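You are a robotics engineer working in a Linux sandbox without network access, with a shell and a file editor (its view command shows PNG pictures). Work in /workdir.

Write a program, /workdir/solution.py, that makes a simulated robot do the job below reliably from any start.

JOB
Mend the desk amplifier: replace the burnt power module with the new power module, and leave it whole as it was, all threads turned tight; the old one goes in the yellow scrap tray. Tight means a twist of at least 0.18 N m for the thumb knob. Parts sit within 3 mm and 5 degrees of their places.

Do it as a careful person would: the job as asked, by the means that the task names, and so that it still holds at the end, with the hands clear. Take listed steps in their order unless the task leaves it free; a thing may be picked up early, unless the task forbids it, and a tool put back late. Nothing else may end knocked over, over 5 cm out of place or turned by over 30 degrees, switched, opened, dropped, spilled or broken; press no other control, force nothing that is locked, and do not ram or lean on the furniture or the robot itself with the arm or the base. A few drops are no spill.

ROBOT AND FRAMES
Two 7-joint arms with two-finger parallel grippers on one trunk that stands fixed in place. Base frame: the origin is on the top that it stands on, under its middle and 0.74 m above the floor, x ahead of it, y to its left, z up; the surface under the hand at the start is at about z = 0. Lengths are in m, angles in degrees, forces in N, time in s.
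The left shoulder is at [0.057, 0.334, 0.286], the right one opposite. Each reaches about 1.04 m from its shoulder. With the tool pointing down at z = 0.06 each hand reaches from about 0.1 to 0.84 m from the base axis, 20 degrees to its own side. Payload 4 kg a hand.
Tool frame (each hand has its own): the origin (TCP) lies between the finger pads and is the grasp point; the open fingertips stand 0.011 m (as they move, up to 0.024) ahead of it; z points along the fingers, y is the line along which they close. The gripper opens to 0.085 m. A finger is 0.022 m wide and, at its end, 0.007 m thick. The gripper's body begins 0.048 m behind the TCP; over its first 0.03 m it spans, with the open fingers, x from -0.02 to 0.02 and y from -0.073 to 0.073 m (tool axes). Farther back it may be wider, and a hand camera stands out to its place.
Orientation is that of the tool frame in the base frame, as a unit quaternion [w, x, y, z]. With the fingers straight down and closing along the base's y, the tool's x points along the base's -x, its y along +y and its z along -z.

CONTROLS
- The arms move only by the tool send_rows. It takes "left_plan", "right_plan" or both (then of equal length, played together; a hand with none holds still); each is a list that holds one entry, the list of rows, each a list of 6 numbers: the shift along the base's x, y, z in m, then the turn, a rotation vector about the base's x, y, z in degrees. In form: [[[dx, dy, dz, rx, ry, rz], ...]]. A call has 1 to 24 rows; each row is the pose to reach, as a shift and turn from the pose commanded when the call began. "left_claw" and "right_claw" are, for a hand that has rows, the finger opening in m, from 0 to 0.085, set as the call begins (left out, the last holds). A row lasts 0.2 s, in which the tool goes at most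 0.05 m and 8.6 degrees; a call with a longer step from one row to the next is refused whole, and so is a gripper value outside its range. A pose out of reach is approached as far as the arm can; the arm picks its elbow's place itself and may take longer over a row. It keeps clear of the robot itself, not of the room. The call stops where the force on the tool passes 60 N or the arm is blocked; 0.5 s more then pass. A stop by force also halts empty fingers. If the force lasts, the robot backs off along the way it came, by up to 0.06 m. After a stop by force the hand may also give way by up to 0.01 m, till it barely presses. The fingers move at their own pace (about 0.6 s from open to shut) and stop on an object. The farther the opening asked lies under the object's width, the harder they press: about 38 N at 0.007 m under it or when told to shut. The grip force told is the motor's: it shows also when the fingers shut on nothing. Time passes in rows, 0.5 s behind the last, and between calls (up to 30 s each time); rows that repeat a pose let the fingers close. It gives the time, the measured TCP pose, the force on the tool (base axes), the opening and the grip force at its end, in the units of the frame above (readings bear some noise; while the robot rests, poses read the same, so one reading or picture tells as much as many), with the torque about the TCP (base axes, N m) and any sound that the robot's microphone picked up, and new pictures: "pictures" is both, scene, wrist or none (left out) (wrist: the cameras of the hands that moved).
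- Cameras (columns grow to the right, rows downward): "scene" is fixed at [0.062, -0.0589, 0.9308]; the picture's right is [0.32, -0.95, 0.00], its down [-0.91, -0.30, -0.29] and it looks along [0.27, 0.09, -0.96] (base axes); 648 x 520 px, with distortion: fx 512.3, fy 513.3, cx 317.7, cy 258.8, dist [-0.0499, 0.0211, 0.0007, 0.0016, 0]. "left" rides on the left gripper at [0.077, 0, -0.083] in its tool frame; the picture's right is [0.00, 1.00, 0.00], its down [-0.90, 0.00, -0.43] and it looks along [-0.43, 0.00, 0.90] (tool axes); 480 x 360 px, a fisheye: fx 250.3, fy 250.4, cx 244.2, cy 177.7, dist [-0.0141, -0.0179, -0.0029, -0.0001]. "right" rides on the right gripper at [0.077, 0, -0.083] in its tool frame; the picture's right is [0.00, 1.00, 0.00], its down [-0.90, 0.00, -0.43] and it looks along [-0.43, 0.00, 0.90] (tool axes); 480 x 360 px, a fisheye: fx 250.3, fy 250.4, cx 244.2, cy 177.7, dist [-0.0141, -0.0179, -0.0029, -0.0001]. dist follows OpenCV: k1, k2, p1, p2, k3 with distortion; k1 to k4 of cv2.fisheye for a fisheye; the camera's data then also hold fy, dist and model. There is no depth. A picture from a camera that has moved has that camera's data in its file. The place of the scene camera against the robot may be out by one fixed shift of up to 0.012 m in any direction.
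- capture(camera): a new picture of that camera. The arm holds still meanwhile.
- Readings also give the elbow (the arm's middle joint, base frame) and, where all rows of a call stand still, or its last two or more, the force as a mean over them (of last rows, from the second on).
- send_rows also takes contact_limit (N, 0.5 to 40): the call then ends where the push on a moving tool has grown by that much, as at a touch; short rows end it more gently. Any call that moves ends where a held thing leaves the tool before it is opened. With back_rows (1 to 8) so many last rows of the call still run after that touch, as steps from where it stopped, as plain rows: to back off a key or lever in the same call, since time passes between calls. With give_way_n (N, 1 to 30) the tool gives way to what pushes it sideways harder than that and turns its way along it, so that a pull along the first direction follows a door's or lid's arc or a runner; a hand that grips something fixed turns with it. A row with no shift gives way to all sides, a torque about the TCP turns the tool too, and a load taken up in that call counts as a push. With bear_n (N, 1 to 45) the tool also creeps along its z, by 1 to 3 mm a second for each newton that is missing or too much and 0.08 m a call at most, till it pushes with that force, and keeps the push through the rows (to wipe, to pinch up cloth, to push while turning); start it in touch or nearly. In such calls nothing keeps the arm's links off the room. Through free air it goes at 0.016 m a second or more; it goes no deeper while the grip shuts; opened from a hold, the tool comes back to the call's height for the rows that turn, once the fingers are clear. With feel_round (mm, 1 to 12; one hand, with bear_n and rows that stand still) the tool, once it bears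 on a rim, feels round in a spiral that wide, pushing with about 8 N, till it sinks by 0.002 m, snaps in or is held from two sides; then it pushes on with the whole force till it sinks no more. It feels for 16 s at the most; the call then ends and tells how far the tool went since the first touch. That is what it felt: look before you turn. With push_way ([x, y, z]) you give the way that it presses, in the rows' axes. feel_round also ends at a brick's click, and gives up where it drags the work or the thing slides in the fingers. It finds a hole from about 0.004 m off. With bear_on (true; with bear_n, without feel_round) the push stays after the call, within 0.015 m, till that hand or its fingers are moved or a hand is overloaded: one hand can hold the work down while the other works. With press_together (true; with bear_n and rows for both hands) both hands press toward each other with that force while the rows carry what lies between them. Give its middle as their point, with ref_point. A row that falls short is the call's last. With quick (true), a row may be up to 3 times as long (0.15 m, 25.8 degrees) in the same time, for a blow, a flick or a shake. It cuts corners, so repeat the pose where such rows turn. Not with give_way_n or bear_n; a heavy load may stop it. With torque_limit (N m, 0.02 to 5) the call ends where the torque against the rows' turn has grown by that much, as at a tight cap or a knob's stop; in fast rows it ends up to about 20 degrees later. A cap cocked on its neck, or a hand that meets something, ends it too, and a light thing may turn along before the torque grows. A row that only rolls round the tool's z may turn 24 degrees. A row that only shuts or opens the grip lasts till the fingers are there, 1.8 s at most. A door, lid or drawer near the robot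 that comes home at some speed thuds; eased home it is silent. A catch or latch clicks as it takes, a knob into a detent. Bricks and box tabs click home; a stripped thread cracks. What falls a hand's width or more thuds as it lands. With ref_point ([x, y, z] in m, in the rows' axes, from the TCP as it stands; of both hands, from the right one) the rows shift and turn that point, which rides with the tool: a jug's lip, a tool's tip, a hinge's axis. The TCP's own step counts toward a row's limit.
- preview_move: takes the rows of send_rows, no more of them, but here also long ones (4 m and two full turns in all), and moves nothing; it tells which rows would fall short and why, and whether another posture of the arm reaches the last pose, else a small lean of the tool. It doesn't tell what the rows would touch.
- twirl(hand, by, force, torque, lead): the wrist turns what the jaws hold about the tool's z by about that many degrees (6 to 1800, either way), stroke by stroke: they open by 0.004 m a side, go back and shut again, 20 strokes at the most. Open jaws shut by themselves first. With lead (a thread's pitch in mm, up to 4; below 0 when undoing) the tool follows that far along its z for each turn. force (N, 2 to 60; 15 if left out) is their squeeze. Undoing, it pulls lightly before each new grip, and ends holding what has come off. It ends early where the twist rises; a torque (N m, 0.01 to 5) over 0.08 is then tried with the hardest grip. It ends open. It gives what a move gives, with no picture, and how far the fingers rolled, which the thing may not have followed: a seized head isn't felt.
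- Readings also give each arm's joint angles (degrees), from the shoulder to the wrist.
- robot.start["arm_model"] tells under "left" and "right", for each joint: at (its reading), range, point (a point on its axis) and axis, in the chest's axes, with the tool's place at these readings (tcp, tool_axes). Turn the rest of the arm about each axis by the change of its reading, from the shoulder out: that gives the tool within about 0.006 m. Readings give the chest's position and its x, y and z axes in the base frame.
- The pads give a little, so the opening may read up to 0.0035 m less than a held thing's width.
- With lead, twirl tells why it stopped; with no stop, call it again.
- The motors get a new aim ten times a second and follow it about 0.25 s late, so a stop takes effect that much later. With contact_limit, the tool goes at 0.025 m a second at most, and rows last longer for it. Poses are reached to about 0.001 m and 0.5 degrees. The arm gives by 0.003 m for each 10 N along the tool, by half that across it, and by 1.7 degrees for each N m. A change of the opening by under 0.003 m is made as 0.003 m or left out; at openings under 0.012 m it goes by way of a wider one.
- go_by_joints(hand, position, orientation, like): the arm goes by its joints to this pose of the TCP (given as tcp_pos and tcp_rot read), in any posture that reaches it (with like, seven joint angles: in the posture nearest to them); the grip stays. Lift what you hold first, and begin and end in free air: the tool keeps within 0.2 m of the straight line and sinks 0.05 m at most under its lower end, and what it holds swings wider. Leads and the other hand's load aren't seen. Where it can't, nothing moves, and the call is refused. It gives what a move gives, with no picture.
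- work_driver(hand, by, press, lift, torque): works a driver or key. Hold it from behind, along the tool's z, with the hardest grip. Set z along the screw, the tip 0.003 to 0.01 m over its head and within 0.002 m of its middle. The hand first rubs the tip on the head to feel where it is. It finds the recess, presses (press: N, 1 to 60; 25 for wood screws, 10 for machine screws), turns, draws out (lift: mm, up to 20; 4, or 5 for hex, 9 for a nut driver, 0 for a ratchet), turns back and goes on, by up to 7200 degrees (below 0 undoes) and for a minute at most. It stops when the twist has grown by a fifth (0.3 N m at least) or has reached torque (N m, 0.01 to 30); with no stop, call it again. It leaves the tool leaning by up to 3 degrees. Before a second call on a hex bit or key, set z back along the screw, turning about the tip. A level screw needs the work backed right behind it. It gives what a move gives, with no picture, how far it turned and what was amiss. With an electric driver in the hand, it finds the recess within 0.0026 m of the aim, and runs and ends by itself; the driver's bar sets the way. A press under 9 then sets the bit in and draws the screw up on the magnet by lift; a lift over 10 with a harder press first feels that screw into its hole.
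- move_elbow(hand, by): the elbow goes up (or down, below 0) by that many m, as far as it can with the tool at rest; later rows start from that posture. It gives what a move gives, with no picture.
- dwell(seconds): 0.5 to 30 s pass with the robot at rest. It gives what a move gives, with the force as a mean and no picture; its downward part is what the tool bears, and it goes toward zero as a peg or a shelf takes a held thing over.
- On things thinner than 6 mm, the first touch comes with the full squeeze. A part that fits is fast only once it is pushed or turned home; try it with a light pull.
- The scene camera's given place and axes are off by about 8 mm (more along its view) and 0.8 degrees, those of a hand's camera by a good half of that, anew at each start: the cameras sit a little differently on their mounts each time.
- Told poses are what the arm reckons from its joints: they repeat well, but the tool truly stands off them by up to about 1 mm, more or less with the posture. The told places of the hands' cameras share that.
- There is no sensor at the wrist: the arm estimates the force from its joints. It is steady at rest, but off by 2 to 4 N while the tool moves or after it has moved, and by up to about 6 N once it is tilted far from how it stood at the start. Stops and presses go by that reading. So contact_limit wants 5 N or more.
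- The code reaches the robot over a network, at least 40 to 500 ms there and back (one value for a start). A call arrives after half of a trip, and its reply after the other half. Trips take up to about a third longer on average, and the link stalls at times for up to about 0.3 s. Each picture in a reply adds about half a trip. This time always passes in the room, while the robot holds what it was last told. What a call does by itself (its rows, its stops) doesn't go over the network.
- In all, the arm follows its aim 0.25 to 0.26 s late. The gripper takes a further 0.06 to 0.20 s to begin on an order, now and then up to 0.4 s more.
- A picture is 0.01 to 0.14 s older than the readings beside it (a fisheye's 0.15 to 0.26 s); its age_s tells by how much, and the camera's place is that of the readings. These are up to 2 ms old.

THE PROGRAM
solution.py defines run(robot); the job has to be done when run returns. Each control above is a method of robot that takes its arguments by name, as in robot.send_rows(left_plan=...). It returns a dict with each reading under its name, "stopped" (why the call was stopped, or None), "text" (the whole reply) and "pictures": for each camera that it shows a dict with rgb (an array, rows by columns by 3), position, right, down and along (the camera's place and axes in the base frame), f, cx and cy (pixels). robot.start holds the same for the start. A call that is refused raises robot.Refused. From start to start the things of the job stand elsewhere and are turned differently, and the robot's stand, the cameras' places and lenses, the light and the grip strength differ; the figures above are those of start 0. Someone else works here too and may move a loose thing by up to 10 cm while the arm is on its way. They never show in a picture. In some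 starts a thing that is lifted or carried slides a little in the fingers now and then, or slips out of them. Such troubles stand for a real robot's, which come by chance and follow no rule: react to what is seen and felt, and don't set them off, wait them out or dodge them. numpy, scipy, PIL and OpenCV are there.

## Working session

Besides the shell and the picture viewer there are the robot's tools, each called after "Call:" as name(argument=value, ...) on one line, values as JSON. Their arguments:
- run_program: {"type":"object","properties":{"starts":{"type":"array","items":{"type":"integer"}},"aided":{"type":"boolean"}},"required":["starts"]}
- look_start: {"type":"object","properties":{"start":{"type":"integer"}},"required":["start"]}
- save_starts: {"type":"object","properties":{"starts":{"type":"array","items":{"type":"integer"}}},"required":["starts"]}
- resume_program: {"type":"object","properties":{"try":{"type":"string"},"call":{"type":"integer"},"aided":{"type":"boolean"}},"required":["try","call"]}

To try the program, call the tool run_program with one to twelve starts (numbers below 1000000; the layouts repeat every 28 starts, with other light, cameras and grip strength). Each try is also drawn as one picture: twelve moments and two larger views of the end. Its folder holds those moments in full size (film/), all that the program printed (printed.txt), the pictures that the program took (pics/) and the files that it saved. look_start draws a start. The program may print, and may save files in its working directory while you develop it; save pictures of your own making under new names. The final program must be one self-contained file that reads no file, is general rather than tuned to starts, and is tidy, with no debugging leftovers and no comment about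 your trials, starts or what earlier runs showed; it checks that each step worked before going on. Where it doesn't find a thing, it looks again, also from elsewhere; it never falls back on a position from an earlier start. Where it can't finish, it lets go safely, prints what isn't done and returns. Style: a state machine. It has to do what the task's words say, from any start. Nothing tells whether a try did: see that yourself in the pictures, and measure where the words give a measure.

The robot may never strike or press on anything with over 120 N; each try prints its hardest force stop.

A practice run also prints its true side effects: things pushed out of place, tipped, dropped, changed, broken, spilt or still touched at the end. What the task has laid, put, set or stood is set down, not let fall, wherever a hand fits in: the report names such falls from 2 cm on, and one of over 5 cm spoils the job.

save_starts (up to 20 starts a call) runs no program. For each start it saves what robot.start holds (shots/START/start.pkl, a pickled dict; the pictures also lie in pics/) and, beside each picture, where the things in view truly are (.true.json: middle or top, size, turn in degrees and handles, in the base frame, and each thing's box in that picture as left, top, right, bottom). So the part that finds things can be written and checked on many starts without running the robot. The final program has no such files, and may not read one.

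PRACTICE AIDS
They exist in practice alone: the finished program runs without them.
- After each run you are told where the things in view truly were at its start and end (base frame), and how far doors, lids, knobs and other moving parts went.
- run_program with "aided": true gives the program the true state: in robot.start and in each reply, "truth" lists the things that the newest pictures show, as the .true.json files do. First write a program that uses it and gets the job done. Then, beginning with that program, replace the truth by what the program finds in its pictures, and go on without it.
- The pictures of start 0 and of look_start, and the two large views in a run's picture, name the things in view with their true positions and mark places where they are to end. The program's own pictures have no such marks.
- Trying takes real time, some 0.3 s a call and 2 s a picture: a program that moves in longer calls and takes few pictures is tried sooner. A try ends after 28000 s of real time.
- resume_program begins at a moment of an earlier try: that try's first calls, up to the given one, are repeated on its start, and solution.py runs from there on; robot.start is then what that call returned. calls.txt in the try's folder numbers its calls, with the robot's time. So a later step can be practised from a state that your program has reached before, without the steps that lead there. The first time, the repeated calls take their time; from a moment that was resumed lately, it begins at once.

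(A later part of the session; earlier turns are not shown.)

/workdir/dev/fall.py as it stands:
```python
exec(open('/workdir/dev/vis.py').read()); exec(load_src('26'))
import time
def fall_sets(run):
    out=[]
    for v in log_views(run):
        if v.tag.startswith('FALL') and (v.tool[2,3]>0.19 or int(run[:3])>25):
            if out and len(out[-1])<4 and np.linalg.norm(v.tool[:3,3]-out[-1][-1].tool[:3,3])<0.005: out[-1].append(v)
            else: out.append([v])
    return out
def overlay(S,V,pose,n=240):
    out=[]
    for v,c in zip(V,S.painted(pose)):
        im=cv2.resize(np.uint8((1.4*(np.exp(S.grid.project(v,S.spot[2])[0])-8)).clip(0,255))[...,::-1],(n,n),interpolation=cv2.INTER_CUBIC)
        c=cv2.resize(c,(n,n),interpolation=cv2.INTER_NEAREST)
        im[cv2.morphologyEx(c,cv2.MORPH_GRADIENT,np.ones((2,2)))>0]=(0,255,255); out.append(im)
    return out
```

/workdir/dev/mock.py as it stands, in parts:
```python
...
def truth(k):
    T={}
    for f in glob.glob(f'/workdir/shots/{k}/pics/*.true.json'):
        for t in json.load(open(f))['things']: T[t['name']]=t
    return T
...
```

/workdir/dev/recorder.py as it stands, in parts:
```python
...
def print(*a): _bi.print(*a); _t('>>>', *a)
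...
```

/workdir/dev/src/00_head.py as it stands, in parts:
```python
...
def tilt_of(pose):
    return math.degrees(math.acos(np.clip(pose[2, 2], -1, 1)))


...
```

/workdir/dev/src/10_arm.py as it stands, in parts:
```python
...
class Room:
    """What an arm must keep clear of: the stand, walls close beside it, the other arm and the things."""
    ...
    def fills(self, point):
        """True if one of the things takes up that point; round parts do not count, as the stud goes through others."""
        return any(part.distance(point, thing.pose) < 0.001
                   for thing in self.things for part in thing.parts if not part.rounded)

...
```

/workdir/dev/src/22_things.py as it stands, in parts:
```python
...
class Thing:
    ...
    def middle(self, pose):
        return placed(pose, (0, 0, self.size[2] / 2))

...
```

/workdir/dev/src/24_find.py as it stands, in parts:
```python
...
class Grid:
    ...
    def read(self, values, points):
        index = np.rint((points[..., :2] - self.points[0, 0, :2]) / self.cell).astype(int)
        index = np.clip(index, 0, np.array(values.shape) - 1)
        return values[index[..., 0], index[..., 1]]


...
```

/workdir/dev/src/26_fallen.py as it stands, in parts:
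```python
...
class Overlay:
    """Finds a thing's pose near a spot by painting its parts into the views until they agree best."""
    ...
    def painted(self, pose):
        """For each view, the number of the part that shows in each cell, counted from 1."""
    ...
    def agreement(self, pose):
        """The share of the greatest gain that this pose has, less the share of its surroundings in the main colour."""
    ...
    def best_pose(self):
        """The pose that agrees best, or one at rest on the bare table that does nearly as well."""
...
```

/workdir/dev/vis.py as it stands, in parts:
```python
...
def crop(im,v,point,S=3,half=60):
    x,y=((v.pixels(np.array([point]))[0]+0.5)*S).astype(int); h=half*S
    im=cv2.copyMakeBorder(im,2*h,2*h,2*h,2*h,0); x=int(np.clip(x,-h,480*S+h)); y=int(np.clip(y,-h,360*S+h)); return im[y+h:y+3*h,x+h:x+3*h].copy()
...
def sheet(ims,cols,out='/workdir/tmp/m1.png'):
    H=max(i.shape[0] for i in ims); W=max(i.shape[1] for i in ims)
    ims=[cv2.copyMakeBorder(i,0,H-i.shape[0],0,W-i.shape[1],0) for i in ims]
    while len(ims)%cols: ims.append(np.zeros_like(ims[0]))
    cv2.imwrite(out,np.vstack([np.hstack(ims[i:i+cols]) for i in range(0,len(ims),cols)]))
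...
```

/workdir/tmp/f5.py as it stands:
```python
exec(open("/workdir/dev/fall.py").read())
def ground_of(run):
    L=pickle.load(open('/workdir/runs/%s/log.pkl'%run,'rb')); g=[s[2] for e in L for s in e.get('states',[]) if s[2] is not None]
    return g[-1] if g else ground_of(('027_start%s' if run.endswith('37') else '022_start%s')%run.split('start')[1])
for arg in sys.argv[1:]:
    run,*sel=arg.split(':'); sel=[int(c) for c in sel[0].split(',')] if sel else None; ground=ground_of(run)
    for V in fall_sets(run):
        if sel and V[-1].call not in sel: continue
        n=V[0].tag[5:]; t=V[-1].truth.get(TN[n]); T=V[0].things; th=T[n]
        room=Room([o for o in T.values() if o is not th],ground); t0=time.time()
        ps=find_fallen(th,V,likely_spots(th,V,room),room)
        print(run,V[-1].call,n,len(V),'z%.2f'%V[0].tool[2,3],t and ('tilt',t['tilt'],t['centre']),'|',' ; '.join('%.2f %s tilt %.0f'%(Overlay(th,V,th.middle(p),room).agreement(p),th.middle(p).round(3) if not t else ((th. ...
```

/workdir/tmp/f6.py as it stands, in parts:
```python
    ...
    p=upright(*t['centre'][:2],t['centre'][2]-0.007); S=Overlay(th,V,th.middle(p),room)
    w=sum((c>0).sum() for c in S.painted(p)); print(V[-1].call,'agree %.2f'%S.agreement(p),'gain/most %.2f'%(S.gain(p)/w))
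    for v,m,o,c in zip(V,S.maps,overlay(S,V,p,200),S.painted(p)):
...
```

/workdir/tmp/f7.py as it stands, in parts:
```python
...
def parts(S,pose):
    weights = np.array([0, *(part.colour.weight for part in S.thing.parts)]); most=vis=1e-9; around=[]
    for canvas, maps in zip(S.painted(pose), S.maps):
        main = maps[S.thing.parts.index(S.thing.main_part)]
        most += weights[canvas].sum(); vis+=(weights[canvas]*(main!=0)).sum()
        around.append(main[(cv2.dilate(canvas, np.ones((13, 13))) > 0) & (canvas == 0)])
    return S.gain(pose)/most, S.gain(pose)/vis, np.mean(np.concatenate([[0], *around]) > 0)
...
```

```bash
cd /workdir && for s in 26 22 12 7; do echo "=== $s"; grep -v "track\|  load\|contact" runs/041_start$s/trace.txt | cut -c1-210 | sed -n '8,200p' | head -70; done
```

```text
=== 26
[58 342s] ===== LID_OFF
[58 342s]   pick lid left (0.1546 -0.0225 0.0420) y-13.3 t0.0 err(-0.5 0.4 0.0) 1 tilt 0 grip (0.0000 0.0000 0.0325) y-90.0 t0.0 lean 0 w52 gap 0.015
[71 368s]   set_down lid (0.2360 -0.2280 0.0000) y-150.0 t0.0 tilt 0 lean 0
[75 378s] INJECT ('LID_OFF', 'down', 0.057) (0.2357 -0.2278 0.0692) y-150.1 t0.1
>>> While trying to take the lid off: the lid slipped out of the fingers.
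[76 379s]   search lid
[84 405s]   fallen lid 4 agree 0.74 [ 0.237 -0.229  0.013] tilt 0 bottom 0.0000 ('err', array([ 1. , -0.9,  0. ]), 'tilt', 0)
[92 437s]   fallen lid 4 agree 0.75 [ 0.237 -0.228  0.013] tilt 0 bottom 0.0000 ('err', array([0.6, 0.4, 0. ]), 'tilt', 0)
[92 437s] ===== LID_OFF
[94 450s] ===== OLD_OUT
[94 450s]   pick burnt module right (0.1938 -0.0315 0.0070) y-13.4 t0.0 err(-0.3 0.4 0.0) 1 tilt 0 grip (0.0000 -0.0040 0.0460) y-0.0 t0.0 lean 0 w26 gap 0.035
   [107 474s send_rows] pop 
[111 481s] INJECT ('OLD_OUT', 'travel', 0.773) (0.2430 0.1461 0.0994) y-3.6 t0.4
>>> While trying to put the burnt module into the scrap tray: the burnt module slipped out of the fingers.
[111 481s]   search burnt module
[119 500s]   fallen burnt module not found 4 [[0.122, 0.045, 0.022], [0.251, 0.243, 0.022], [0.218, 0.213, 0.01]] ([0.231, 0.227, 0.025], 17)
[127 550s]   fallen burnt module not found 4 [[0.215, 0.216, 0.022], [0.122, 0.045, 0.022], [0.194, 0.027, 0.022]] ([0.231, 0.227, 0.025], 17)
[135 599s]   fallen burnt module not found 4 [[0.197, 0.027, 0.022], [0.125, 0.045, 0.022], [0.212, 0.222, 0.022]] ([0.231, 0.227, 0.025], 17)
[143 649s]   fallen burnt module not found 4 [[0.191, 0.03, 0.022], [0.251, 0.24, 0.022], [0.239, 0.207, 0.01]] ([0.231, 0.227, 0.025], 17)
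[151 699s]   fallen burnt module not found 4 [[0.212, 0.228, 0.022], [0.245, 0.246, 0.022], [0.191, 0.027, 0.022]] ([0.231, 0.227, 0.025], 17)
[162 757s]   fallen burnt module not found 4 [[0.194, 0.03, 0.034], [0.125, 0.048, 0.034], [0.233, 0.21, 0.01]] ([0.231, 0.227, 0.025], 17)
[170 807s]   fallen burnt module not found 4 [[0.224, 0.216, 0.01], [0.224, 0.18, 0.034], [0.215, 0.147, 0.07]] ([0.231, 0.227, 0.025], 17)
[178 856s]   fallen burnt module not found 4 [] ([0.231, 0.227, 0.025], 17)
[186 879s]   fallen burnt module not found 4 [[0.233, 0.21, 0.01], [0.242, 0.177, 0.034], [0.248, 0.246, 0.022]] ([0.231, 0.227, 0.025], 17)
[194 929s]   fallen burnt module not found 4 [[0.224, 0.162, 0.046], [0.227, 0.198, 0.022]] ([0.231, 0.227, 0.025], 17)
>>> While trying to put the burnt module into the scrap tray: the burnt module is nowhere to be seen.
[194 929s]   search burnt module
[205 981s]   fallen burnt module not found 4 [[0.125, 0.045, 0.022], [0.251, 0.243, 0.022], [0.218, 0.213, 0.01]] ([0.231, 0.227, 0.025], 17)
[213 1030s]   fallen burnt module not found 4 [[0.215, 0.216, 0.01], [0.122, 0.045, 0.022], [0.194, 0.027, 0.022]] ([0.231, 0.227, 0.025], 17)
[221 1079s]   fallen burnt module not found 4 [[0.197, 0.027, 0.022], [0.125, 0.045, 0.022], [0.212, 0.222, 0.022]] ([0.231, 0.227, 0.025], 17)
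[229 1129s]   fallen burnt module not found 4 [[0.191, 0.03, 0.022], [0.251, 0.243, 0.022], [0.239, 0.21, 0.01]] ([0.231, 0.227, 0.025], 17)
[237 1180s]   fallen burnt module not found 4 [[0.212, 0.228, 0.022], [0.245, 0.243, 0.022], [0.191, 0.027, 0.022]] ([0.231, 0.227, 0.025], 17)
[248 1238s]   fallen burnt module not found 4 [[0.194, 0.03, 0.034], [0.125, 0.048, 0.022], [0.233, 0.21, 0.01]] ([0.231, 0.227, 0.025], 17)
[256 1288s]   fallen burnt module not found 4 [[0.224, 0.201, 0.022], [0.215, 0.168, 0.046], [0.215, 0.234, 0.01]] ([0.231, 0.227, 0.025], 17)
[264 1337s]   fallen burnt module not found 4 [] ([0.231, 0.227, 0.025], 17)
[272 1360s]   fallen burnt module not found 4 [[0.233, 0.21, 0.01], [0.242, 0.177, 0.034]] ([0.231, 0.227, 0.025], 17)
[280 1404s]   fallen burnt module not found 4 [[0.224, 0.165, 0.046], [0.224, 0.201, 0.022], [0.224, 0.129, 0.07]] ([0.231, 0.227, 0.025], 17)
>>> While trying to put the burnt module into the scrap tray: the burnt module is nowhere to be seen.
>>> Not done: put the burnt module into the scrap tray; plug the new module in; put the lid back on; set the thumb knob on its stud; turn the thumb knob tight.
[280 1404s] ===== CLEAR
calls 283 clock 1438.4 real 3025
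=== 22
>>> While trying to unscrew the thumb knob: the thumb knob slipped out of the fingers.
[48 317s]   search thumb knob
[56 338s]   fallen thumb knob 4 agree 0.87 [0.22  0.074 0.082] tilt 27 bottom 0.0720 ('err', array([-0.8, -0.3, -0.7]), 'tilt', 24)
[56 338s]   fallen thumb knob 4 agree 0.83 [0.221 0.074 0.081] tilt 7 bottom 0.0734 ('err', array([ 0.3,  0.4, -1.5]), 'tilt', 24)
[56 338s]   fallen thumb knob 4 agree 0.81 [0.221 0.075 0.082] tilt 14 bottom 0.0726 ('err', array([-0.4,  0.8, -1.4]), 'tilt', 24)
[64 372s]   fallen thumb knob 4 agree 0.85 [0.221 0.073 0.083] tilt 31 bottom 0.0719 ('err', array([-0.5, -0.9, -0.4]), 'tilt', 24)
[64 372s]   pick thumb knob right (0.2192 0.0697 0.0766) y-111.5 t30.9 err(4.6 -0.1 8.6) -0 tilt 24 grip (0.0000 0.0000 0.0256) y-0.0 t0.0 lean 31 w27 gap 0.010
[74 406s]   set_down thumb knob (0.2360 0.2160 0.0000) y-120.0 t0.0 tilt 0 lean 1
>>> While trying to unscrew the thumb knob: the thumb knob was shifted to where it can be gripped.
[81 420s]   search thumb knob
[89 444s]   fallen thumb knob 4 agree 0.89 [0.235 0.218 0.007] tilt 0 bottom 0.0000 ('err', array([-1.1,  0.1,  0. ]), 'tilt', 0)
[97 479s]   fallen thumb knob 4 agree 0.83 [0.235 0.218 0.007] tilt 0 bottom 0.0000 ('err', array([-0.6, -0.1,  0. ]), 'tilt', 0)
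[97 479s] ===== KNOB_OFF
[97 479s] ===== LID_OFF
[97 479s]   pick lid right (0.2190 0.0717 0.0420) y59.4 t0.0 err(-0.2 -0.2 0.0) -1 tilt 0 grip (0.0000 0.0000 0.0325) y90.0 t0.0 lean 0 w52 gap 0.063
[110 507s]   set_down lid (0.2240 -0.1200 0.0000) y-0.0 t0.0 tilt 0 lean 0
[118 524s] ===== OLD_OUT
[118 524s]   pick burnt module left (0.2393 0.1059 0.0070) y59.5 t0.0 err(-0.4 0.5 0.0) -1 tilt 0 grip (0.0000 -0.0040 0.0460) y180.0 t0.0 lean 0 w26 gap 0.043
   [131 546s send_rows] pop 
   [134 551s go_by_joints] thud stopped (left hand): the held thing left the tool; the commanded pose is now the measured one
>>> While trying to put the burnt module into the scrap tray: the burnt module slipped out of the fingers.
[134 551s]   search burnt module
[143 571s]   fallen burnt module 4 agree 0.49 [ 0.015 -0.271  0.041] tilt 126 bottom 0.0166 ('err', array([-1.9,  1. ,  4.3]), 'tilt', 131)
[143 571s]   fallen burnt module 4 agree 0.48 [ 0.015 -0.271  0.041] tilt 128 bottom 0.0165 ('err', array([-1.6,  1.3,  4.1]), 'tilt', 131)
[143 571s]   fallen burnt module 4 agree 0.48 [ 0.015 -0.271  0.039] tilt 129 bottom 0.0149 ('err', array([-1.8,  1. ,  2.3]), 'tilt', 131)
[143 571s]   fallen burnt module 4 agree 0.49 [ 0.015 -0.272  0.041] tilt 127 bottom 0.0164 ('err', array([-1.7,  0.5,  3.6]), 'tilt', 131)
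[143 571s]   pick burnt module right (0.0187 -0.2580 0.0512) y165.4 t52.6 err(1.8 -13.9 48.2) 176 tilt 131 grip (0.0014 0.0000 -0.0065) y-0.0 t30.0 lean 58 w54 gap 0.009
   REFUSED go_by_joints it found no way there; nothing moved
   REFUSED go_by_joints it found no way there; nothing moved
   REFUSED go_by_joints it found no way there; nothing moved
>>> While trying to put the burnt module into the scrap tray: go_by_joints was refused: it found no way there; nothing moved.
[152 614s]   search burnt module
[163 640s]   fallen burnt module 4 agree 0.56 [ 0.012 -0.274  0.028] tilt 150 bottom 0.0030 ('err', array([ 0.4, -0.7,  2.6]), 'tilt', 160)
[163 640s]   fallen burnt module 4 agree 0.56 [ 0.012 -0.274  0.027] tilt 152 bottom 0.0033 ('err', array([ 0.1, -0.6,  2.3]), 'tilt', 160)
[163 640s]   fallen burnt module 4 agree 0.54 [ 0.012 -0.273  0.029] tilt 149 bottom 0.0048 ('err', array([-0.4, -0.2,  4.1]), 'tilt', 160)
[163 640s]   fallen burnt module 4 agree 0.55 [ 0.012 -0.273  0.029] tilt 152 bottom 0.0046 ('err', array([-0.2, -0.3,  3.6]), 'tilt', 160)
[163 640s]   pick burnt module right (0.0135 -0.2652 0.0440) y163.8 t28.2 err(0.8 -7.9 46.0) 179 tilt 160 grip (-0.0075 0.0000 -0.0030) y-0.0 t30.0 lean 42 w54 gap 0.008
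>>> While trying to put the burnt module into the scrap tray: the right arm has no free way.
   [176 707s go_by_joints] thud stopped (right hand): the held thing left the tool; the commanded pose is now the measured one
>>> While trying to put the burnt module into the scrap tray: the burnt module slipped out of the fingers.
[176 707s]   search burnt module
   REFUSED go_by_joints it found no way there; nothing moved
   REFUSED go_by_joints it found no way there; nothing moved
   REFUSED go_by_joints it found no way there; nothing moved
   REFUSED go_by_joints it found no way there; nothing moved
>>> While trying to put the burnt module into the scrap tray: go_by_joints was refused: it found no way there; nothing moved.
[181 710s]   search burnt module
[192 738s]   fallen burnt module not found 4 [[0.065, -0.201, 0.046], [0.176, 0.12, 0.034], [0.14, 0.06, 0.034]] ([0.068, -0.203, 0.023], 103)
[200 786s]   fallen burnt module not found 4 [[0.065, -0.204, 0.046]] ([0.068, -0.203, 0.023], 103)
[208 820s]   fallen burnt module not found 4 [[0.059, -0.21, 0.034]] ([0.068, -0.203, 0.023], 103)
[216 855s]   fallen burnt module not found 4 [[0.179, 0.123, 0.034], [0.143, 0.066, 0.022], [0.068, -0.192, 0.046]] ([0.068, -0.203, 0.023], 103)
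[227 913s]   fallen burnt module not found 4 [[0.182, 0.123, 0.022], [0.146, 0.06, 0.022], [0.065, -0.198, 0.046]] ([0.068, -0.203, 0.023], 103)
[238 972s]   fallen burnt module not found 4 [[0.068, -0.198, 0.046], [0.035, -0.213, 0.01]] ([0.068, -0.203, 0.023], 103)
[248 1022s]   fallen burnt module not found 4 [[0.143, 0.066, 0.034], [0.179, 0.126, 0.022]] ([0.068, -0.203, 0.023], 103)
[256 1066s]   fallen burnt module not found 4 [[0.179, 0.129, 0.034]] ([0.068, -0.203, 0.023], 103)
[264 1100s]   fallen burnt module not found 4 [[0.182, 0.129, 0.034], [0.146, 0.066, 0.034], [0.173, 0.096, 0.01]] ([0.068, -0.203, 0.023], 103)
>>> While trying to put the burnt module into the scrap tray: the burnt module is nowhere to be seen.
>>> Not done: put the burnt module into the scrap tray; plug the new module in; put the lid back on; set the thumb knob on its stud; turn the thumb knob tight.
[264 1100s] ===== CLEAR
calls 268 clock 1136.4 real 2558
=== 12
[56 344s] INJECT ('KNOB_OFF', 'down', 0.025) (0.2721 0.0602 0.0363) y-119.7 t0.2
>>> While trying to unscrew the thumb knob: the thumb knob slipped out of the fingers.
[57 346s]   search thumb knob
[68 374s]   fallen thumb knob 4 agree 0.89 [0.272 0.06  0.007] tilt 0 bottom 0.0000 ('err', array([ 0.2, -0.6,  0. ]), 'tilt', 0)
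[76 414s]   fallen thumb knob 4 agree 0.81 [0.272 0.061 0.007] tilt 0 bottom 0.0000 ('err', array([ 0.3, -0.5,  0. ]), 'tilt', 0)
[76 414s] ===== KNOB_OFF
[76 414s] ===== LID_OFF
[76 414s]   pick lid right (0.1780 -0.0314 0.0420) y48.8 t0.0 err(-0.3 -0.3 0.0) -0 tilt 0 grip (0.0000 0.0000 0.0325) y-90.0 t0.0 lean 0 w52 gap 0.053
[89 447s]   set_down lid (0.3920 0.2040 0.0000) y90.0 t0.0 tilt 0 lean 0
[97 466s] ===== OLD_OUT
[97 466s]   pick burnt module right (0.1509 -0.0602 0.0070) y-132.1 t0.0 err(-0.5 -0.6 0.0) -1 tilt 0 grip (0.0000 -0.0040 0.0460) y-0.0 t0.0 lean 0 w26 gap 0.028
   [107 486s send_rows] pop 
[109 490s] INJECT ('OLD_OUT', 'lift', 0.086) (0.1515 -0.0608 0.0931) y-131.9 t0.2
>>> While trying to put the burnt module into the scrap tray: the burnt module slipped out of the fingers.
[109 490s]   search burnt module
[121 522s]   fallen burnt module 4 agree 0.39 [ 0.163 -0.082  0.026] tilt 2 bottom 0.0078 ('err', array([ 0.5, -0.8,  1. ]), 'tilt', 0)
[121 522s]   fallen burnt module 4 agree 0.37 [ 0.163 -0.082  0.028] tilt 4 bottom 0.0095 ('err', array([ 0.7, -0.7,  3.1]), 'tilt', 0)
[129 572s]   fallen burnt module not found 4 [[0.163, -0.082, 0.026]] ([0.162, -0.081, 0.025], 0)
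[137 602s]   fallen burnt module not found 4 [[0.163, -0.082, 0.028]] ([0.162, -0.081, 0.025], 0)
[145 633s]   fallen burnt module 4 agree 0.36 [ 0.165 -0.081  0.023] tilt 10 bottom 0.0022 ('err', array([ 3. ,  0.4, -1.5]), 'tilt', 0)
[153 684s]   fallen burnt module not found 4 [[0.165, -0.081, 0.023]] ([0.162, -0.081, 0.025], 0)
[161 717s]   fallen burnt module not found 4 [[0.254, -0.036, 0.022], [0.206, -0.09, 0.022], [0.143, -0.072, 0.01]] ([0.162, -0.081, 0.025], 0)
[173 781s]   fallen burnt module not found 4 [[0.164, -0.102, 0.046], [0.182, -0.132, 0.01], [0.149, -0.069, 0.01]] ([0.162, -0.081, 0.025], 0)
[181 832s]   fallen burnt module not found 4 [[0.155, -0.063, 0.01], [0.158, -0.099, 0.046], [0.2, -0.09, 0.034]] ([0.162, -0.081, 0.025], 0)
[189 883s]   fallen burnt module not found 4 [[0.17, -0.096, 0.046], [0.17, -0.132, 0.01], [0.173, -0.06, 0.082]] ([0.162, -0.081, 0.025], 0)
[199 942s]   fallen burnt module 4 agree 0.34 [ 0.229 -0.044  0.027] tilt 85 bottom 0.0016 ('err', array([67.5, 37.2,  1.6]), 'tilt', 0)
[207 994s]   fallen burnt module not found 4 [[0.229, -0.044, 0.027]] ([0.162, -0.081, 0.025], 0)
[215 1030s]   fallen burnt module not found 4 [[0.254, -0.033, 0.022], [0.206, -0.087, 0.022], [0.245, -0.066, 0.046]] ([0.162, -0.081, 0.025], 0)
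[225 1089s]   fallen burnt module not found 4 [[0.143, -0.066, 0.01], [0.167, -0.096, 0.046], [0.146, -0.123, 0.01]] ([0.162, -0.081, 0.025], 0)
[233 1141s]   fallen burnt module not found 4 [[0.17, -0.108, 0.034], [0.161, -0.141, 0.01], [0.176, -0.072, 0.058]] ([0.162, -0.081, 0.025], 0)
>>> While trying to put the burnt module into the scrap tray: the burnt module is nowhere to be seen.
[233 1141s]   search burnt module
[245 1203s]   fallen burnt module 4 agree 0.38 [ 0.163 -0.082  0.028] tilt 4 bottom 0.0091 ('err', array([ 0.9, -1.2,  3.1]), 'tilt', 0)
[245 1203s]   fallen burnt module 4 agree 0.33 [ 0.164 -0.081  0.031] tilt 7 bottom 0.0113 ('err', array([ 1.5, -0.5,  6.3]), 'tilt', 0)
[253 1253s]   fallen burnt module 4 agree 0.29 [ 0.162 -0.08   0.034] tilt 12 bottom 0.0112 ('err', array([-0.2,  0.6,  8.5]), 'tilt', 0)
[253 1253s]   pick burnt module left (0.1623 -0.0841 0.0164) y-136.5 t12.1 err(1.9 2.5 9.4) -1 tilt 0 grip (0.0000 -0.0040 0.0463) y180.0 t0.0 lean 12 w26 gap 0.009
[262 1292s]   set_down burnt module (0.2720 -0.1320 0.0000) y150.0 t0.0 tilt 0 lean 0
>>> While trying to put the burnt module into the scrap tray: something lies where the burnt module was to go.
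[268 1305s]   set_down burnt module (0.2000 -0.2040 0.0000) y150.0 t0.0 tilt 0 lean 0
>>> While trying to put the burnt module into the scrap tray: something lies where the burnt module was to go.
[274 1326s]   set_down burnt module (0.0440 -0.1080 0.0000) y-60.0 t0.0 tilt 0 lean 0
>>> While trying to put the burnt module into the scrap tray: something lies where the burnt module was to go.
[281 1344s]   set_down burnt module (0.0920 0.0840 0.0000) y60.0 t0.0 tilt 0 lean 0
>>> While trying to put the burnt module into the scrap tray: something lies where the burnt module was to go.
>>> Not done: put the burnt module into the scrap tray; plug the new module in; put the lid back on; set the thumb knob on its stud; turn the thumb knob tight.
[287 1369s]   set_down burnt module (0.3200 0.0000 0.0000) y180.0 t0.0 tilt 0 lean 0
>>> While letting go: something lies where the burnt module was to go.
[295 1389s] ===== CLEAR
calls 298 clock 1394.0 real 2800
=== 7
>>> While trying to unscrew the thumb knob: the thumb knob slipped out of the fingers.
[50 332s]   search thumb knob
[58 354s]   fallen thumb knob 4 agree 0.29 [0.206 0.132 0.058] tilt 49 bottom 0.0461 ('err', array([-1.9,  1.9, -1.1]), 'tilt', 0)
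[66 390s]   fallen thumb knob not found 4 [[0.206, 0.132, 0.058]] ([0.208, 0.13, 0.059], 0)
[74 415s]   fallen thumb knob not found 4 [[-0.16, 0.144, 0.034], [0.203, 0.135, 0.058], [0.128, 0.066, 0.034]] ([0.208, 0.13, 0.059], 0)
[82 451s]   fallen thumb knob not found 4 [[0.128, 0.063, 0.022], [0.14, 0.132, 0.022], [-0.16, 0.144, 0.034]] ([0.208, 0.13, 0.059], 0)
[90 487s]   fallen thumb knob not found 4 [[0.257, 0.129, 0.034], [-0.16, 0.141, 0.034], [0.215, 0.129, 0.058]] ([0.208, 0.13, 0.059], 0)
[98 524s]   fallen thumb knob not found 4 [[0.212, 0.312, 0.01], [0.035, 0.435, 0.022], [0.206, 0.147, 0.07]] ([0.208, 0.13, 0.059], 0)
[109 574s]   fallen thumb knob not found 4 [[-0.16, 0.138, 0.034], [0.206, 0.12, 0.07], [-0.16, 0.114, 0.034]] ([0.208, 0.13, 0.059], 0)
[117 613s]   fallen thumb knob not found 4 [[0.209, 0.126, 0.058], [-0.058, 0.003, 0.058], [0.209, 0.15, 0.034]] ([0.208, 0.13, 0.059], 0)
[125 650s]   fallen thumb knob not found 4 [[-0.037, 0.069, 0.046], [-0.031, 0.045, 0.07], [-0.046, 0.09, 0.022]] ([0.208, 0.13, 0.059], 0)
[133 690s]   fallen thumb knob 4 agree 0.48 [0.206 0.129 0.062] tilt 26 bottom 0.0520 ('err', array([-2.3, -0.9,  3.2]), 'tilt', 0)
[133 690s]   fallen thumb knob 4 agree 0.34 [0.204 0.138 0.053] tilt 83 bottom 0.0396 ('err', array([-4.3,  8.1, -5.6]), 'tilt', 0)
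[133 690s]   fallen thumb knob 4 agree 0.32 [0.204 0.132 0.055] tilt 13 bottom 0.0461 ('err', array([-3.7,  2.1, -4.1]), 'tilt', 0)
[143 734s]   fallen thumb knob not found 4 [[0.206, 0.129, 0.062]] ([0.208, 0.13, 0.059], 0)
[151 759s]   fallen thumb knob not found 4 [[0.204, 0.138, 0.053]] ([0.208, 0.13, 0.059], 0)
[159 783s]   fallen thumb knob not found 4 [[0.204, 0.132, 0.055]] ([0.208, 0.13, 0.059], 0)
[170 817s]   fallen thumb knob 4 agree 0.28 [0.206 0.131 0.065] tilt 147 bottom 0.0513 ('err', array([-1.8,  1.4,  5.6]), 'tilt', 0)
[181 869s]   fallen thumb knob not found 4 [[0.206, 0.131, 0.065]] ([0.208, 0.13, 0.059], 0)
>>> While trying to unscrew the thumb knob: the thumb knob is nowhere to be seen.
[181 869s]   search thumb knob
[189 893s]   fallen thumb knob not found 4 [[0.206, 0.132, 0.058], [0.209, 0.156, 0.01], [-0.16, 0.138, 0.034]] ([0.208, 0.13, 0.059], 0)
[197 932s]   fallen thumb knob not found 4 [[-0.16, 0.141, 0.034], [0.2, 0.135, 0.058], [0.128, 0.066, 0.034]] ([0.208, 0.13, 0.059], 0)
[205 970s]   fallen thumb knob not found 4 [[0.131, 0.063, 0.022], [0.14, 0.132, 0.022], [-0.16, 0.144, 0.034]] ([0.208, 0.13, 0.059], 0)
[213 1010s]   fallen thumb knob not found 4 [[0.257, 0.129, 0.034], [-0.16, 0.141, 0.034], [0.215, 0.129, 0.07]] ([0.208, 0.13, 0.059], 0)
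[221 1050s]   fallen thumb knob not found 4 [[0.212, 0.312, 0.01], [0.035, 0.435, 0.022], [0.206, 0.138, 0.058]] ([0.208, 0.13, 0.059], 0)
[232 1099s]   fallen thumb knob not found 4 [[-0.16, 0.138, 0.034], [0.203, 0.117, 0.07], [-0.16, 0.114, 0.034]] ([0.208, 0.13, 0.059], 0)
[240 1140s]   fallen thumb knob not found 4 [[0.206, 0.126, 0.058], [-0.058, 0.006, 0.034], [0.206, 0.102, 0.082]] ([0.208, 0.13, 0.059], 0)
[248 1177s]   fallen thumb knob not found 4 [[-0.043, 0.078, 0.034], [-0.016, 0.057, 0.01], [-0.037, 0.048, 0.07]] ([0.208, 0.13, 0.059], 0)
[256 1218s]   fallen thumb knob 4 agree 0.45 [0.205 0.129 0.063] tilt 30 bottom 0.0524 ('err', array([-2.6, -1.2,  3.9]), 'tilt', 0)
[256 1218s]   fallen thumb knob 4 agree 0.41 [0.205 0.129 0.06 ] tilt 17 bottom 0.0506 ('err', array([-2.6, -0.5,  1. ]), 'tilt', 0)
[256 1218s]   fallen thumb knob 4 agree 0.30 [0.204 0.134 0.055] tilt 40 bottom 0.0442 ('err', array([-4. ,  3.5, -3.6]), 'tilt', 0)
[266 1264s]   fallen thumb knob not found 4 [[0.205, 0.129, 0.063]] ([0.208, 0.13, 0.059], 0)
[274 1287s]   fallen thumb knob not found 4 [[0.205, 0.129, 0.06]] ([0.208, 0.13, 0.059], 0)
[282 1311s]   fallen thumb knob not found 4 [[0.204, 0.134, 0.055]] ([0.208, 0.13, 0.059], 0)
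[295 1348s]   fallen thumb knob 4 agree 0.30 [0.206 0.132 0.063] tilt 152 bottom 0.0508 ('err', array([-2.2,  2.3,  4.4]), 'tilt', 0)
[306 1396s]   fallen thumb knob not found 4 [[0.206, 0.132, 0.063]] ([0.208, 0.13, 0.059], 0)
>>> While trying to unscrew the thumb knob: the thumb knob is nowhere to be seen.
>>> Not done: unscrew the thumb knob; take the lid off; put the burnt module into the scrap tray; plug the new module in; put the lid back on; set the thumb knob on its stud; turn the thumb knob tight.
[306 1396s] ===== CLEAR
calls 310 clock 1408.1 real 2639
```

```bash
cd /workdir && cat > tmp/g1.py <<'EOF'
exec(open("/workdir/tmp/f5.py").read().split("for arg in")[0])
ims=[]
for arg in sys.argv[1:]:
    run,sel=arg.split(':'); sel=[int(c) for c in sel.split(',')]
    for V in fall_sets(run):
        if V[-1].call not in sel: continue
        n=V[0].tag[5:]; t=V[-1].truth.get(TN[n])
        for v in V:
            im=cv2.resize(bgr(v),None,fx=2,fy=2,interpolation=cv2.INTER_CUBIC)
            ims.append(crop(im,v,t['centre'],2,75))
        ims+=[np.zeros_like(ims[0])]*(4-len(V))
sheet(ims,4)
EOF
python3 tmp/g1.py 041_start26:119 041_start22:192 041_start12:129 041_start7:66
```

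```text
(no output)
```

View /workdir/tmp/m1.png

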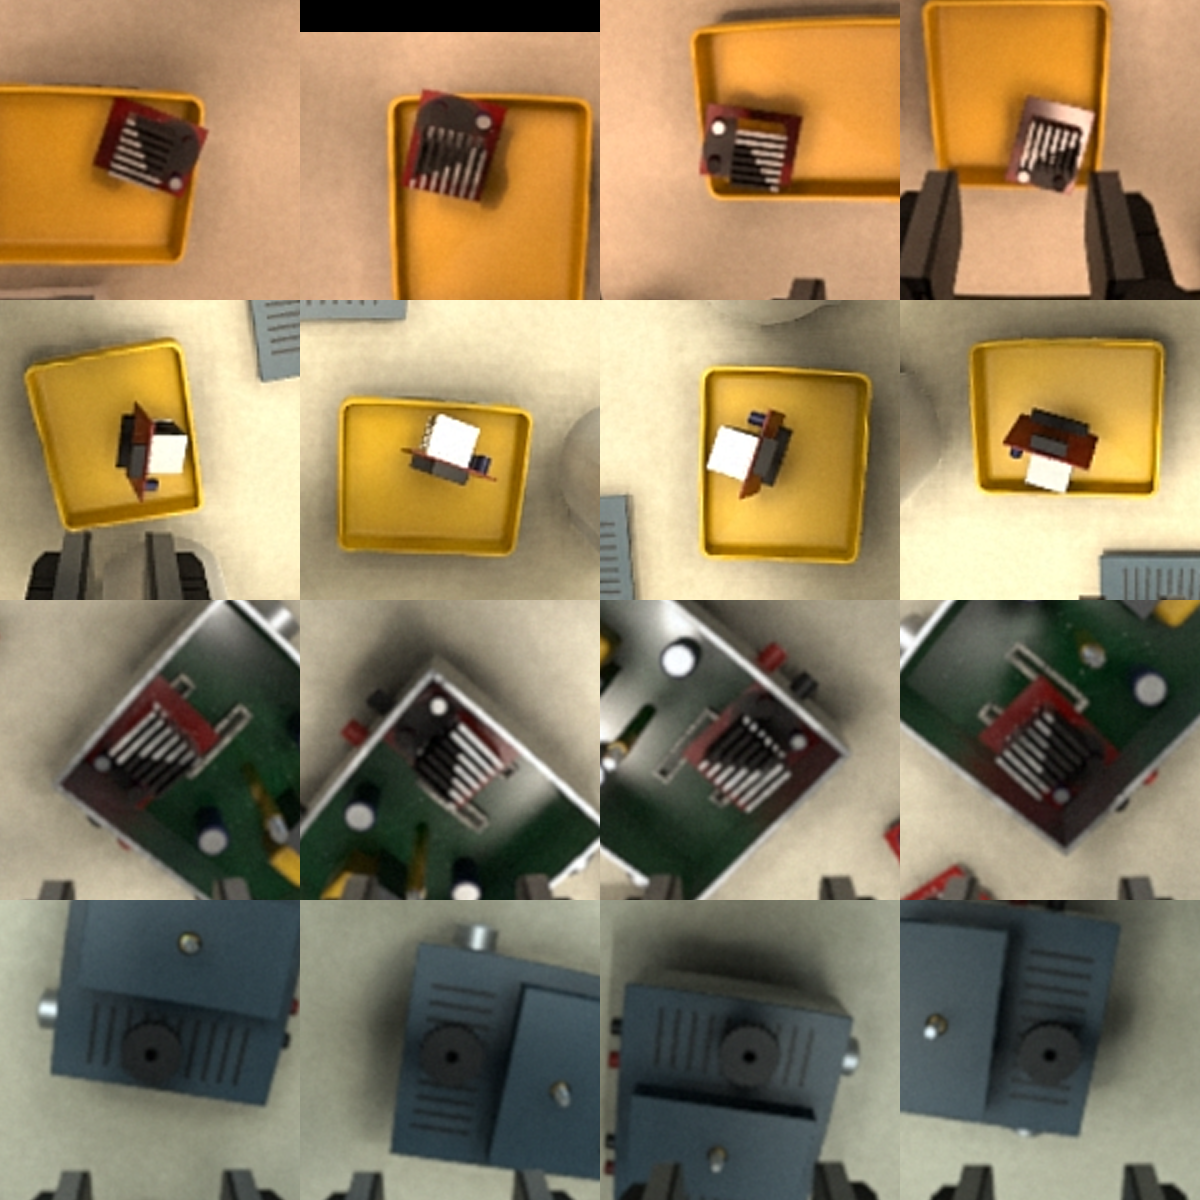

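```bash
cd /workdir && cat > tmp/g2.py <<'EOF'
exec(open("/workdir/tmp/f5.py").read().split("for arg in")[0])
ims=[]
for arg in sys.argv[1:]:
    run,sel=arg.split(':'); sel=[int(c) for c in sel.split(',')]; ground=ground_of(run)
    for V in fall_sets(run):
        if V[-1].call not in sel: continue
        n=V[0].tag[5:]; t=V[-1].truth.get(TN[n]); T=V[0].things; th=T[n]
        room=Room([o for o in T.values() if o is not th],ground)
        p=Overlay(th,V,np.array(t['centre']),room).best_pose(); S=Overlay(th,V,th.middle(p),room)
        print(run,V[-1].call,'agree %.2f'%S.agreement(p),'err',((th.middle(p)-t['centre'])*1e3).round(1),'tilt %.0f'%tilt_of(p),t['tilt'],'fills',room.fills(th.middle(p)))
        k=th.parts.index(th.main_part)
        for v,m,o,c in list(zip(V,S.maps,overlay(S,V,p,150),S.painted(p))):
            print('    ',[ '%.2f/%d'%(m[i][c==i+1].mean() if (c==i+1).any() else 0,(c==i+1).sum()) for i in range(len(m))])
            ims+=[o,cv2.resize(np.uint8(127+127*m[k])[...,None].repeat(3,2),(150,150),interpolation=cv2.INTER_NEAREST)]
sheet(ims,8)
EOF
python3 tmp/g2.py 041_start26:119,127 041_start22:192,200 041_start12:129,137 041_start7:66,58
```

```text
041_start26 119 agree 0.15 err [ 0.2  0.9 -3.5] tilt 18 17 fills False
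     ['0.00/0', '0.00/0', '0.36/909', '0.38/339', '0.28/145', '-0.13/150', '-0.03/1330']
     ['0.00/0', '0.00/0', '0.38/653', '0.36/364', '0.27/124', '-0.17/126', '-0.08/1298']
     ['0.00/0', '0.00/0', '0.30/868', '0.39/374', '0.30/150', '-0.18/135', '-0.01/1415']
     ['0.00/0', '0.00/0', '-0.33/1097', '0.38/188', '0.37/148', '-0.02/131', '0.03/1455']
041_start26 127 agree 0.21 err [ 3.1 -0.3  0.1] tilt 29 17 fills False
     ['0.00/0', '0.00/0', '0.30/899', '0.35/254', '0.32/169', '-0.13/166', '0.01/1476']
     ['0.00/0', '0.00/0', '0.09/810', '0.36/404', '0.38/131', '0.05/128', '-0.02/1285']
     ['0.26/22', '0.00/0', '0.46/559', '0.32/288', '0.33/162', '-0.28/154', '-0.13/1476']
     ['0.22/88', '0.00/0', '0.48/777', '0.30/281', '0.37/167', '-0.17/163', '-0.06/1420']
041_start22 192 agree 0.18 err [ 1.8 -1.6  1.3] tilt 94 103 fills False
     ['0.36/438', '0.28/182', '-0.10/396', '0.00/0', '-0.31/73', '-0.20/138', '0.08/1019']
     ['0.38/67', '-0.15/270', '-0.18/247', '-0.29/9', '0.00/54', '-0.13/172', '0.19/1064']
     ['0.19/407', '0.28/54', '-0.25/250', '0.00/0', '-0.13/86', '-0.09/41', '0.20/896']
     ['0.39/455', '0.37/319', '-0.26/746', '0.00/0', '0.00/0', '-0.15/97', '0.17/756']
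041_start22 200 agree 0.12 err [-0.6 -1.5 -0.6] tilt 104 103 fills False
     ['0.09/446', '0.33/89', '-0.29/306', '0.00/0', '-0.02/82', '-0.08/79', '0.25/874']
     ['-0.09/60', '0.14/265', '-0.23/279', '0.18/41', '-0.37/27', '-0.10/153', '0.25/1019']
     ['0.00/0', '-0.01/275', '-0.06/470', '0.02/25', '-0.15/96', '-0.14/207', '0.06/1346']
     ['0.01/155', '0.09/305', '-0.29/222', '-0.24/2', '-0.35/28', '-0.13/197', '0.09/1231']
041_start12 129 agree 0.26 err [-0.  -0.4 11.7] tilt 14 0 fills False
     ['0.00/0', '0.00/0', '0.74/878', '0.33/210', '0.25/162', '0.27/154', '0.04/1374']
     ['0.00/0', '0.00/0', '0.22/555', '0.38/230', '0.27/162', '0.20/160', '0.05/1665']
     ['0.00/0', '0.00/0', '0.50/600', '0.35/348', '0.39/127', '-0.13/153', '0.05/1492']
     ['0.00/0', '0.00/0', '0.65/954', '0.24/313', '0.39/116', '0.04/137', '0.06/1215']
041_start12 137 agree 0.29 err [0.5 0.1 8.2] tilt 10 0 fills False
     ['0.00/0', '0.00/0', '0.77/914', '0.20/287', '0.35/127', '-0.01/135', '0.08/1268']
     ['0.00/0', '0.00/0', '0.66/529', '0.35/341', '0.40/134', '-0.12/152', '0.03/1530']
     ['0.00/0', '0.00/0', '0.25/587', '0.39/270', '0.31/160', '0.16/149', '0.06/1611']
     ['0.00/0', '0.00/0', '0.71/890', '0.33/221', '0.27/150', '0.21/144', '0.06/1374']
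041_start7 58 agree 0.26 err [-2.3  1.2  0.1] tilt 48 0 fills False
     ['0.67/35', '0.29/942']
     ['0.91/40', '-0.28/936']
     ['0.00/0', '0.91/1157']
     ['0.00/0', '0.88/1159']
041_start7 66 agree 0.24 err [-2.5  2.  -2.2] tilt 50 0 fills False
     ['0.00/0', '0.88/1147']
     ['0.00/0', '0.86/1145']
     ['0.78/45', '-0.24/907']
     ['0.50/45', '0.34/922']
```

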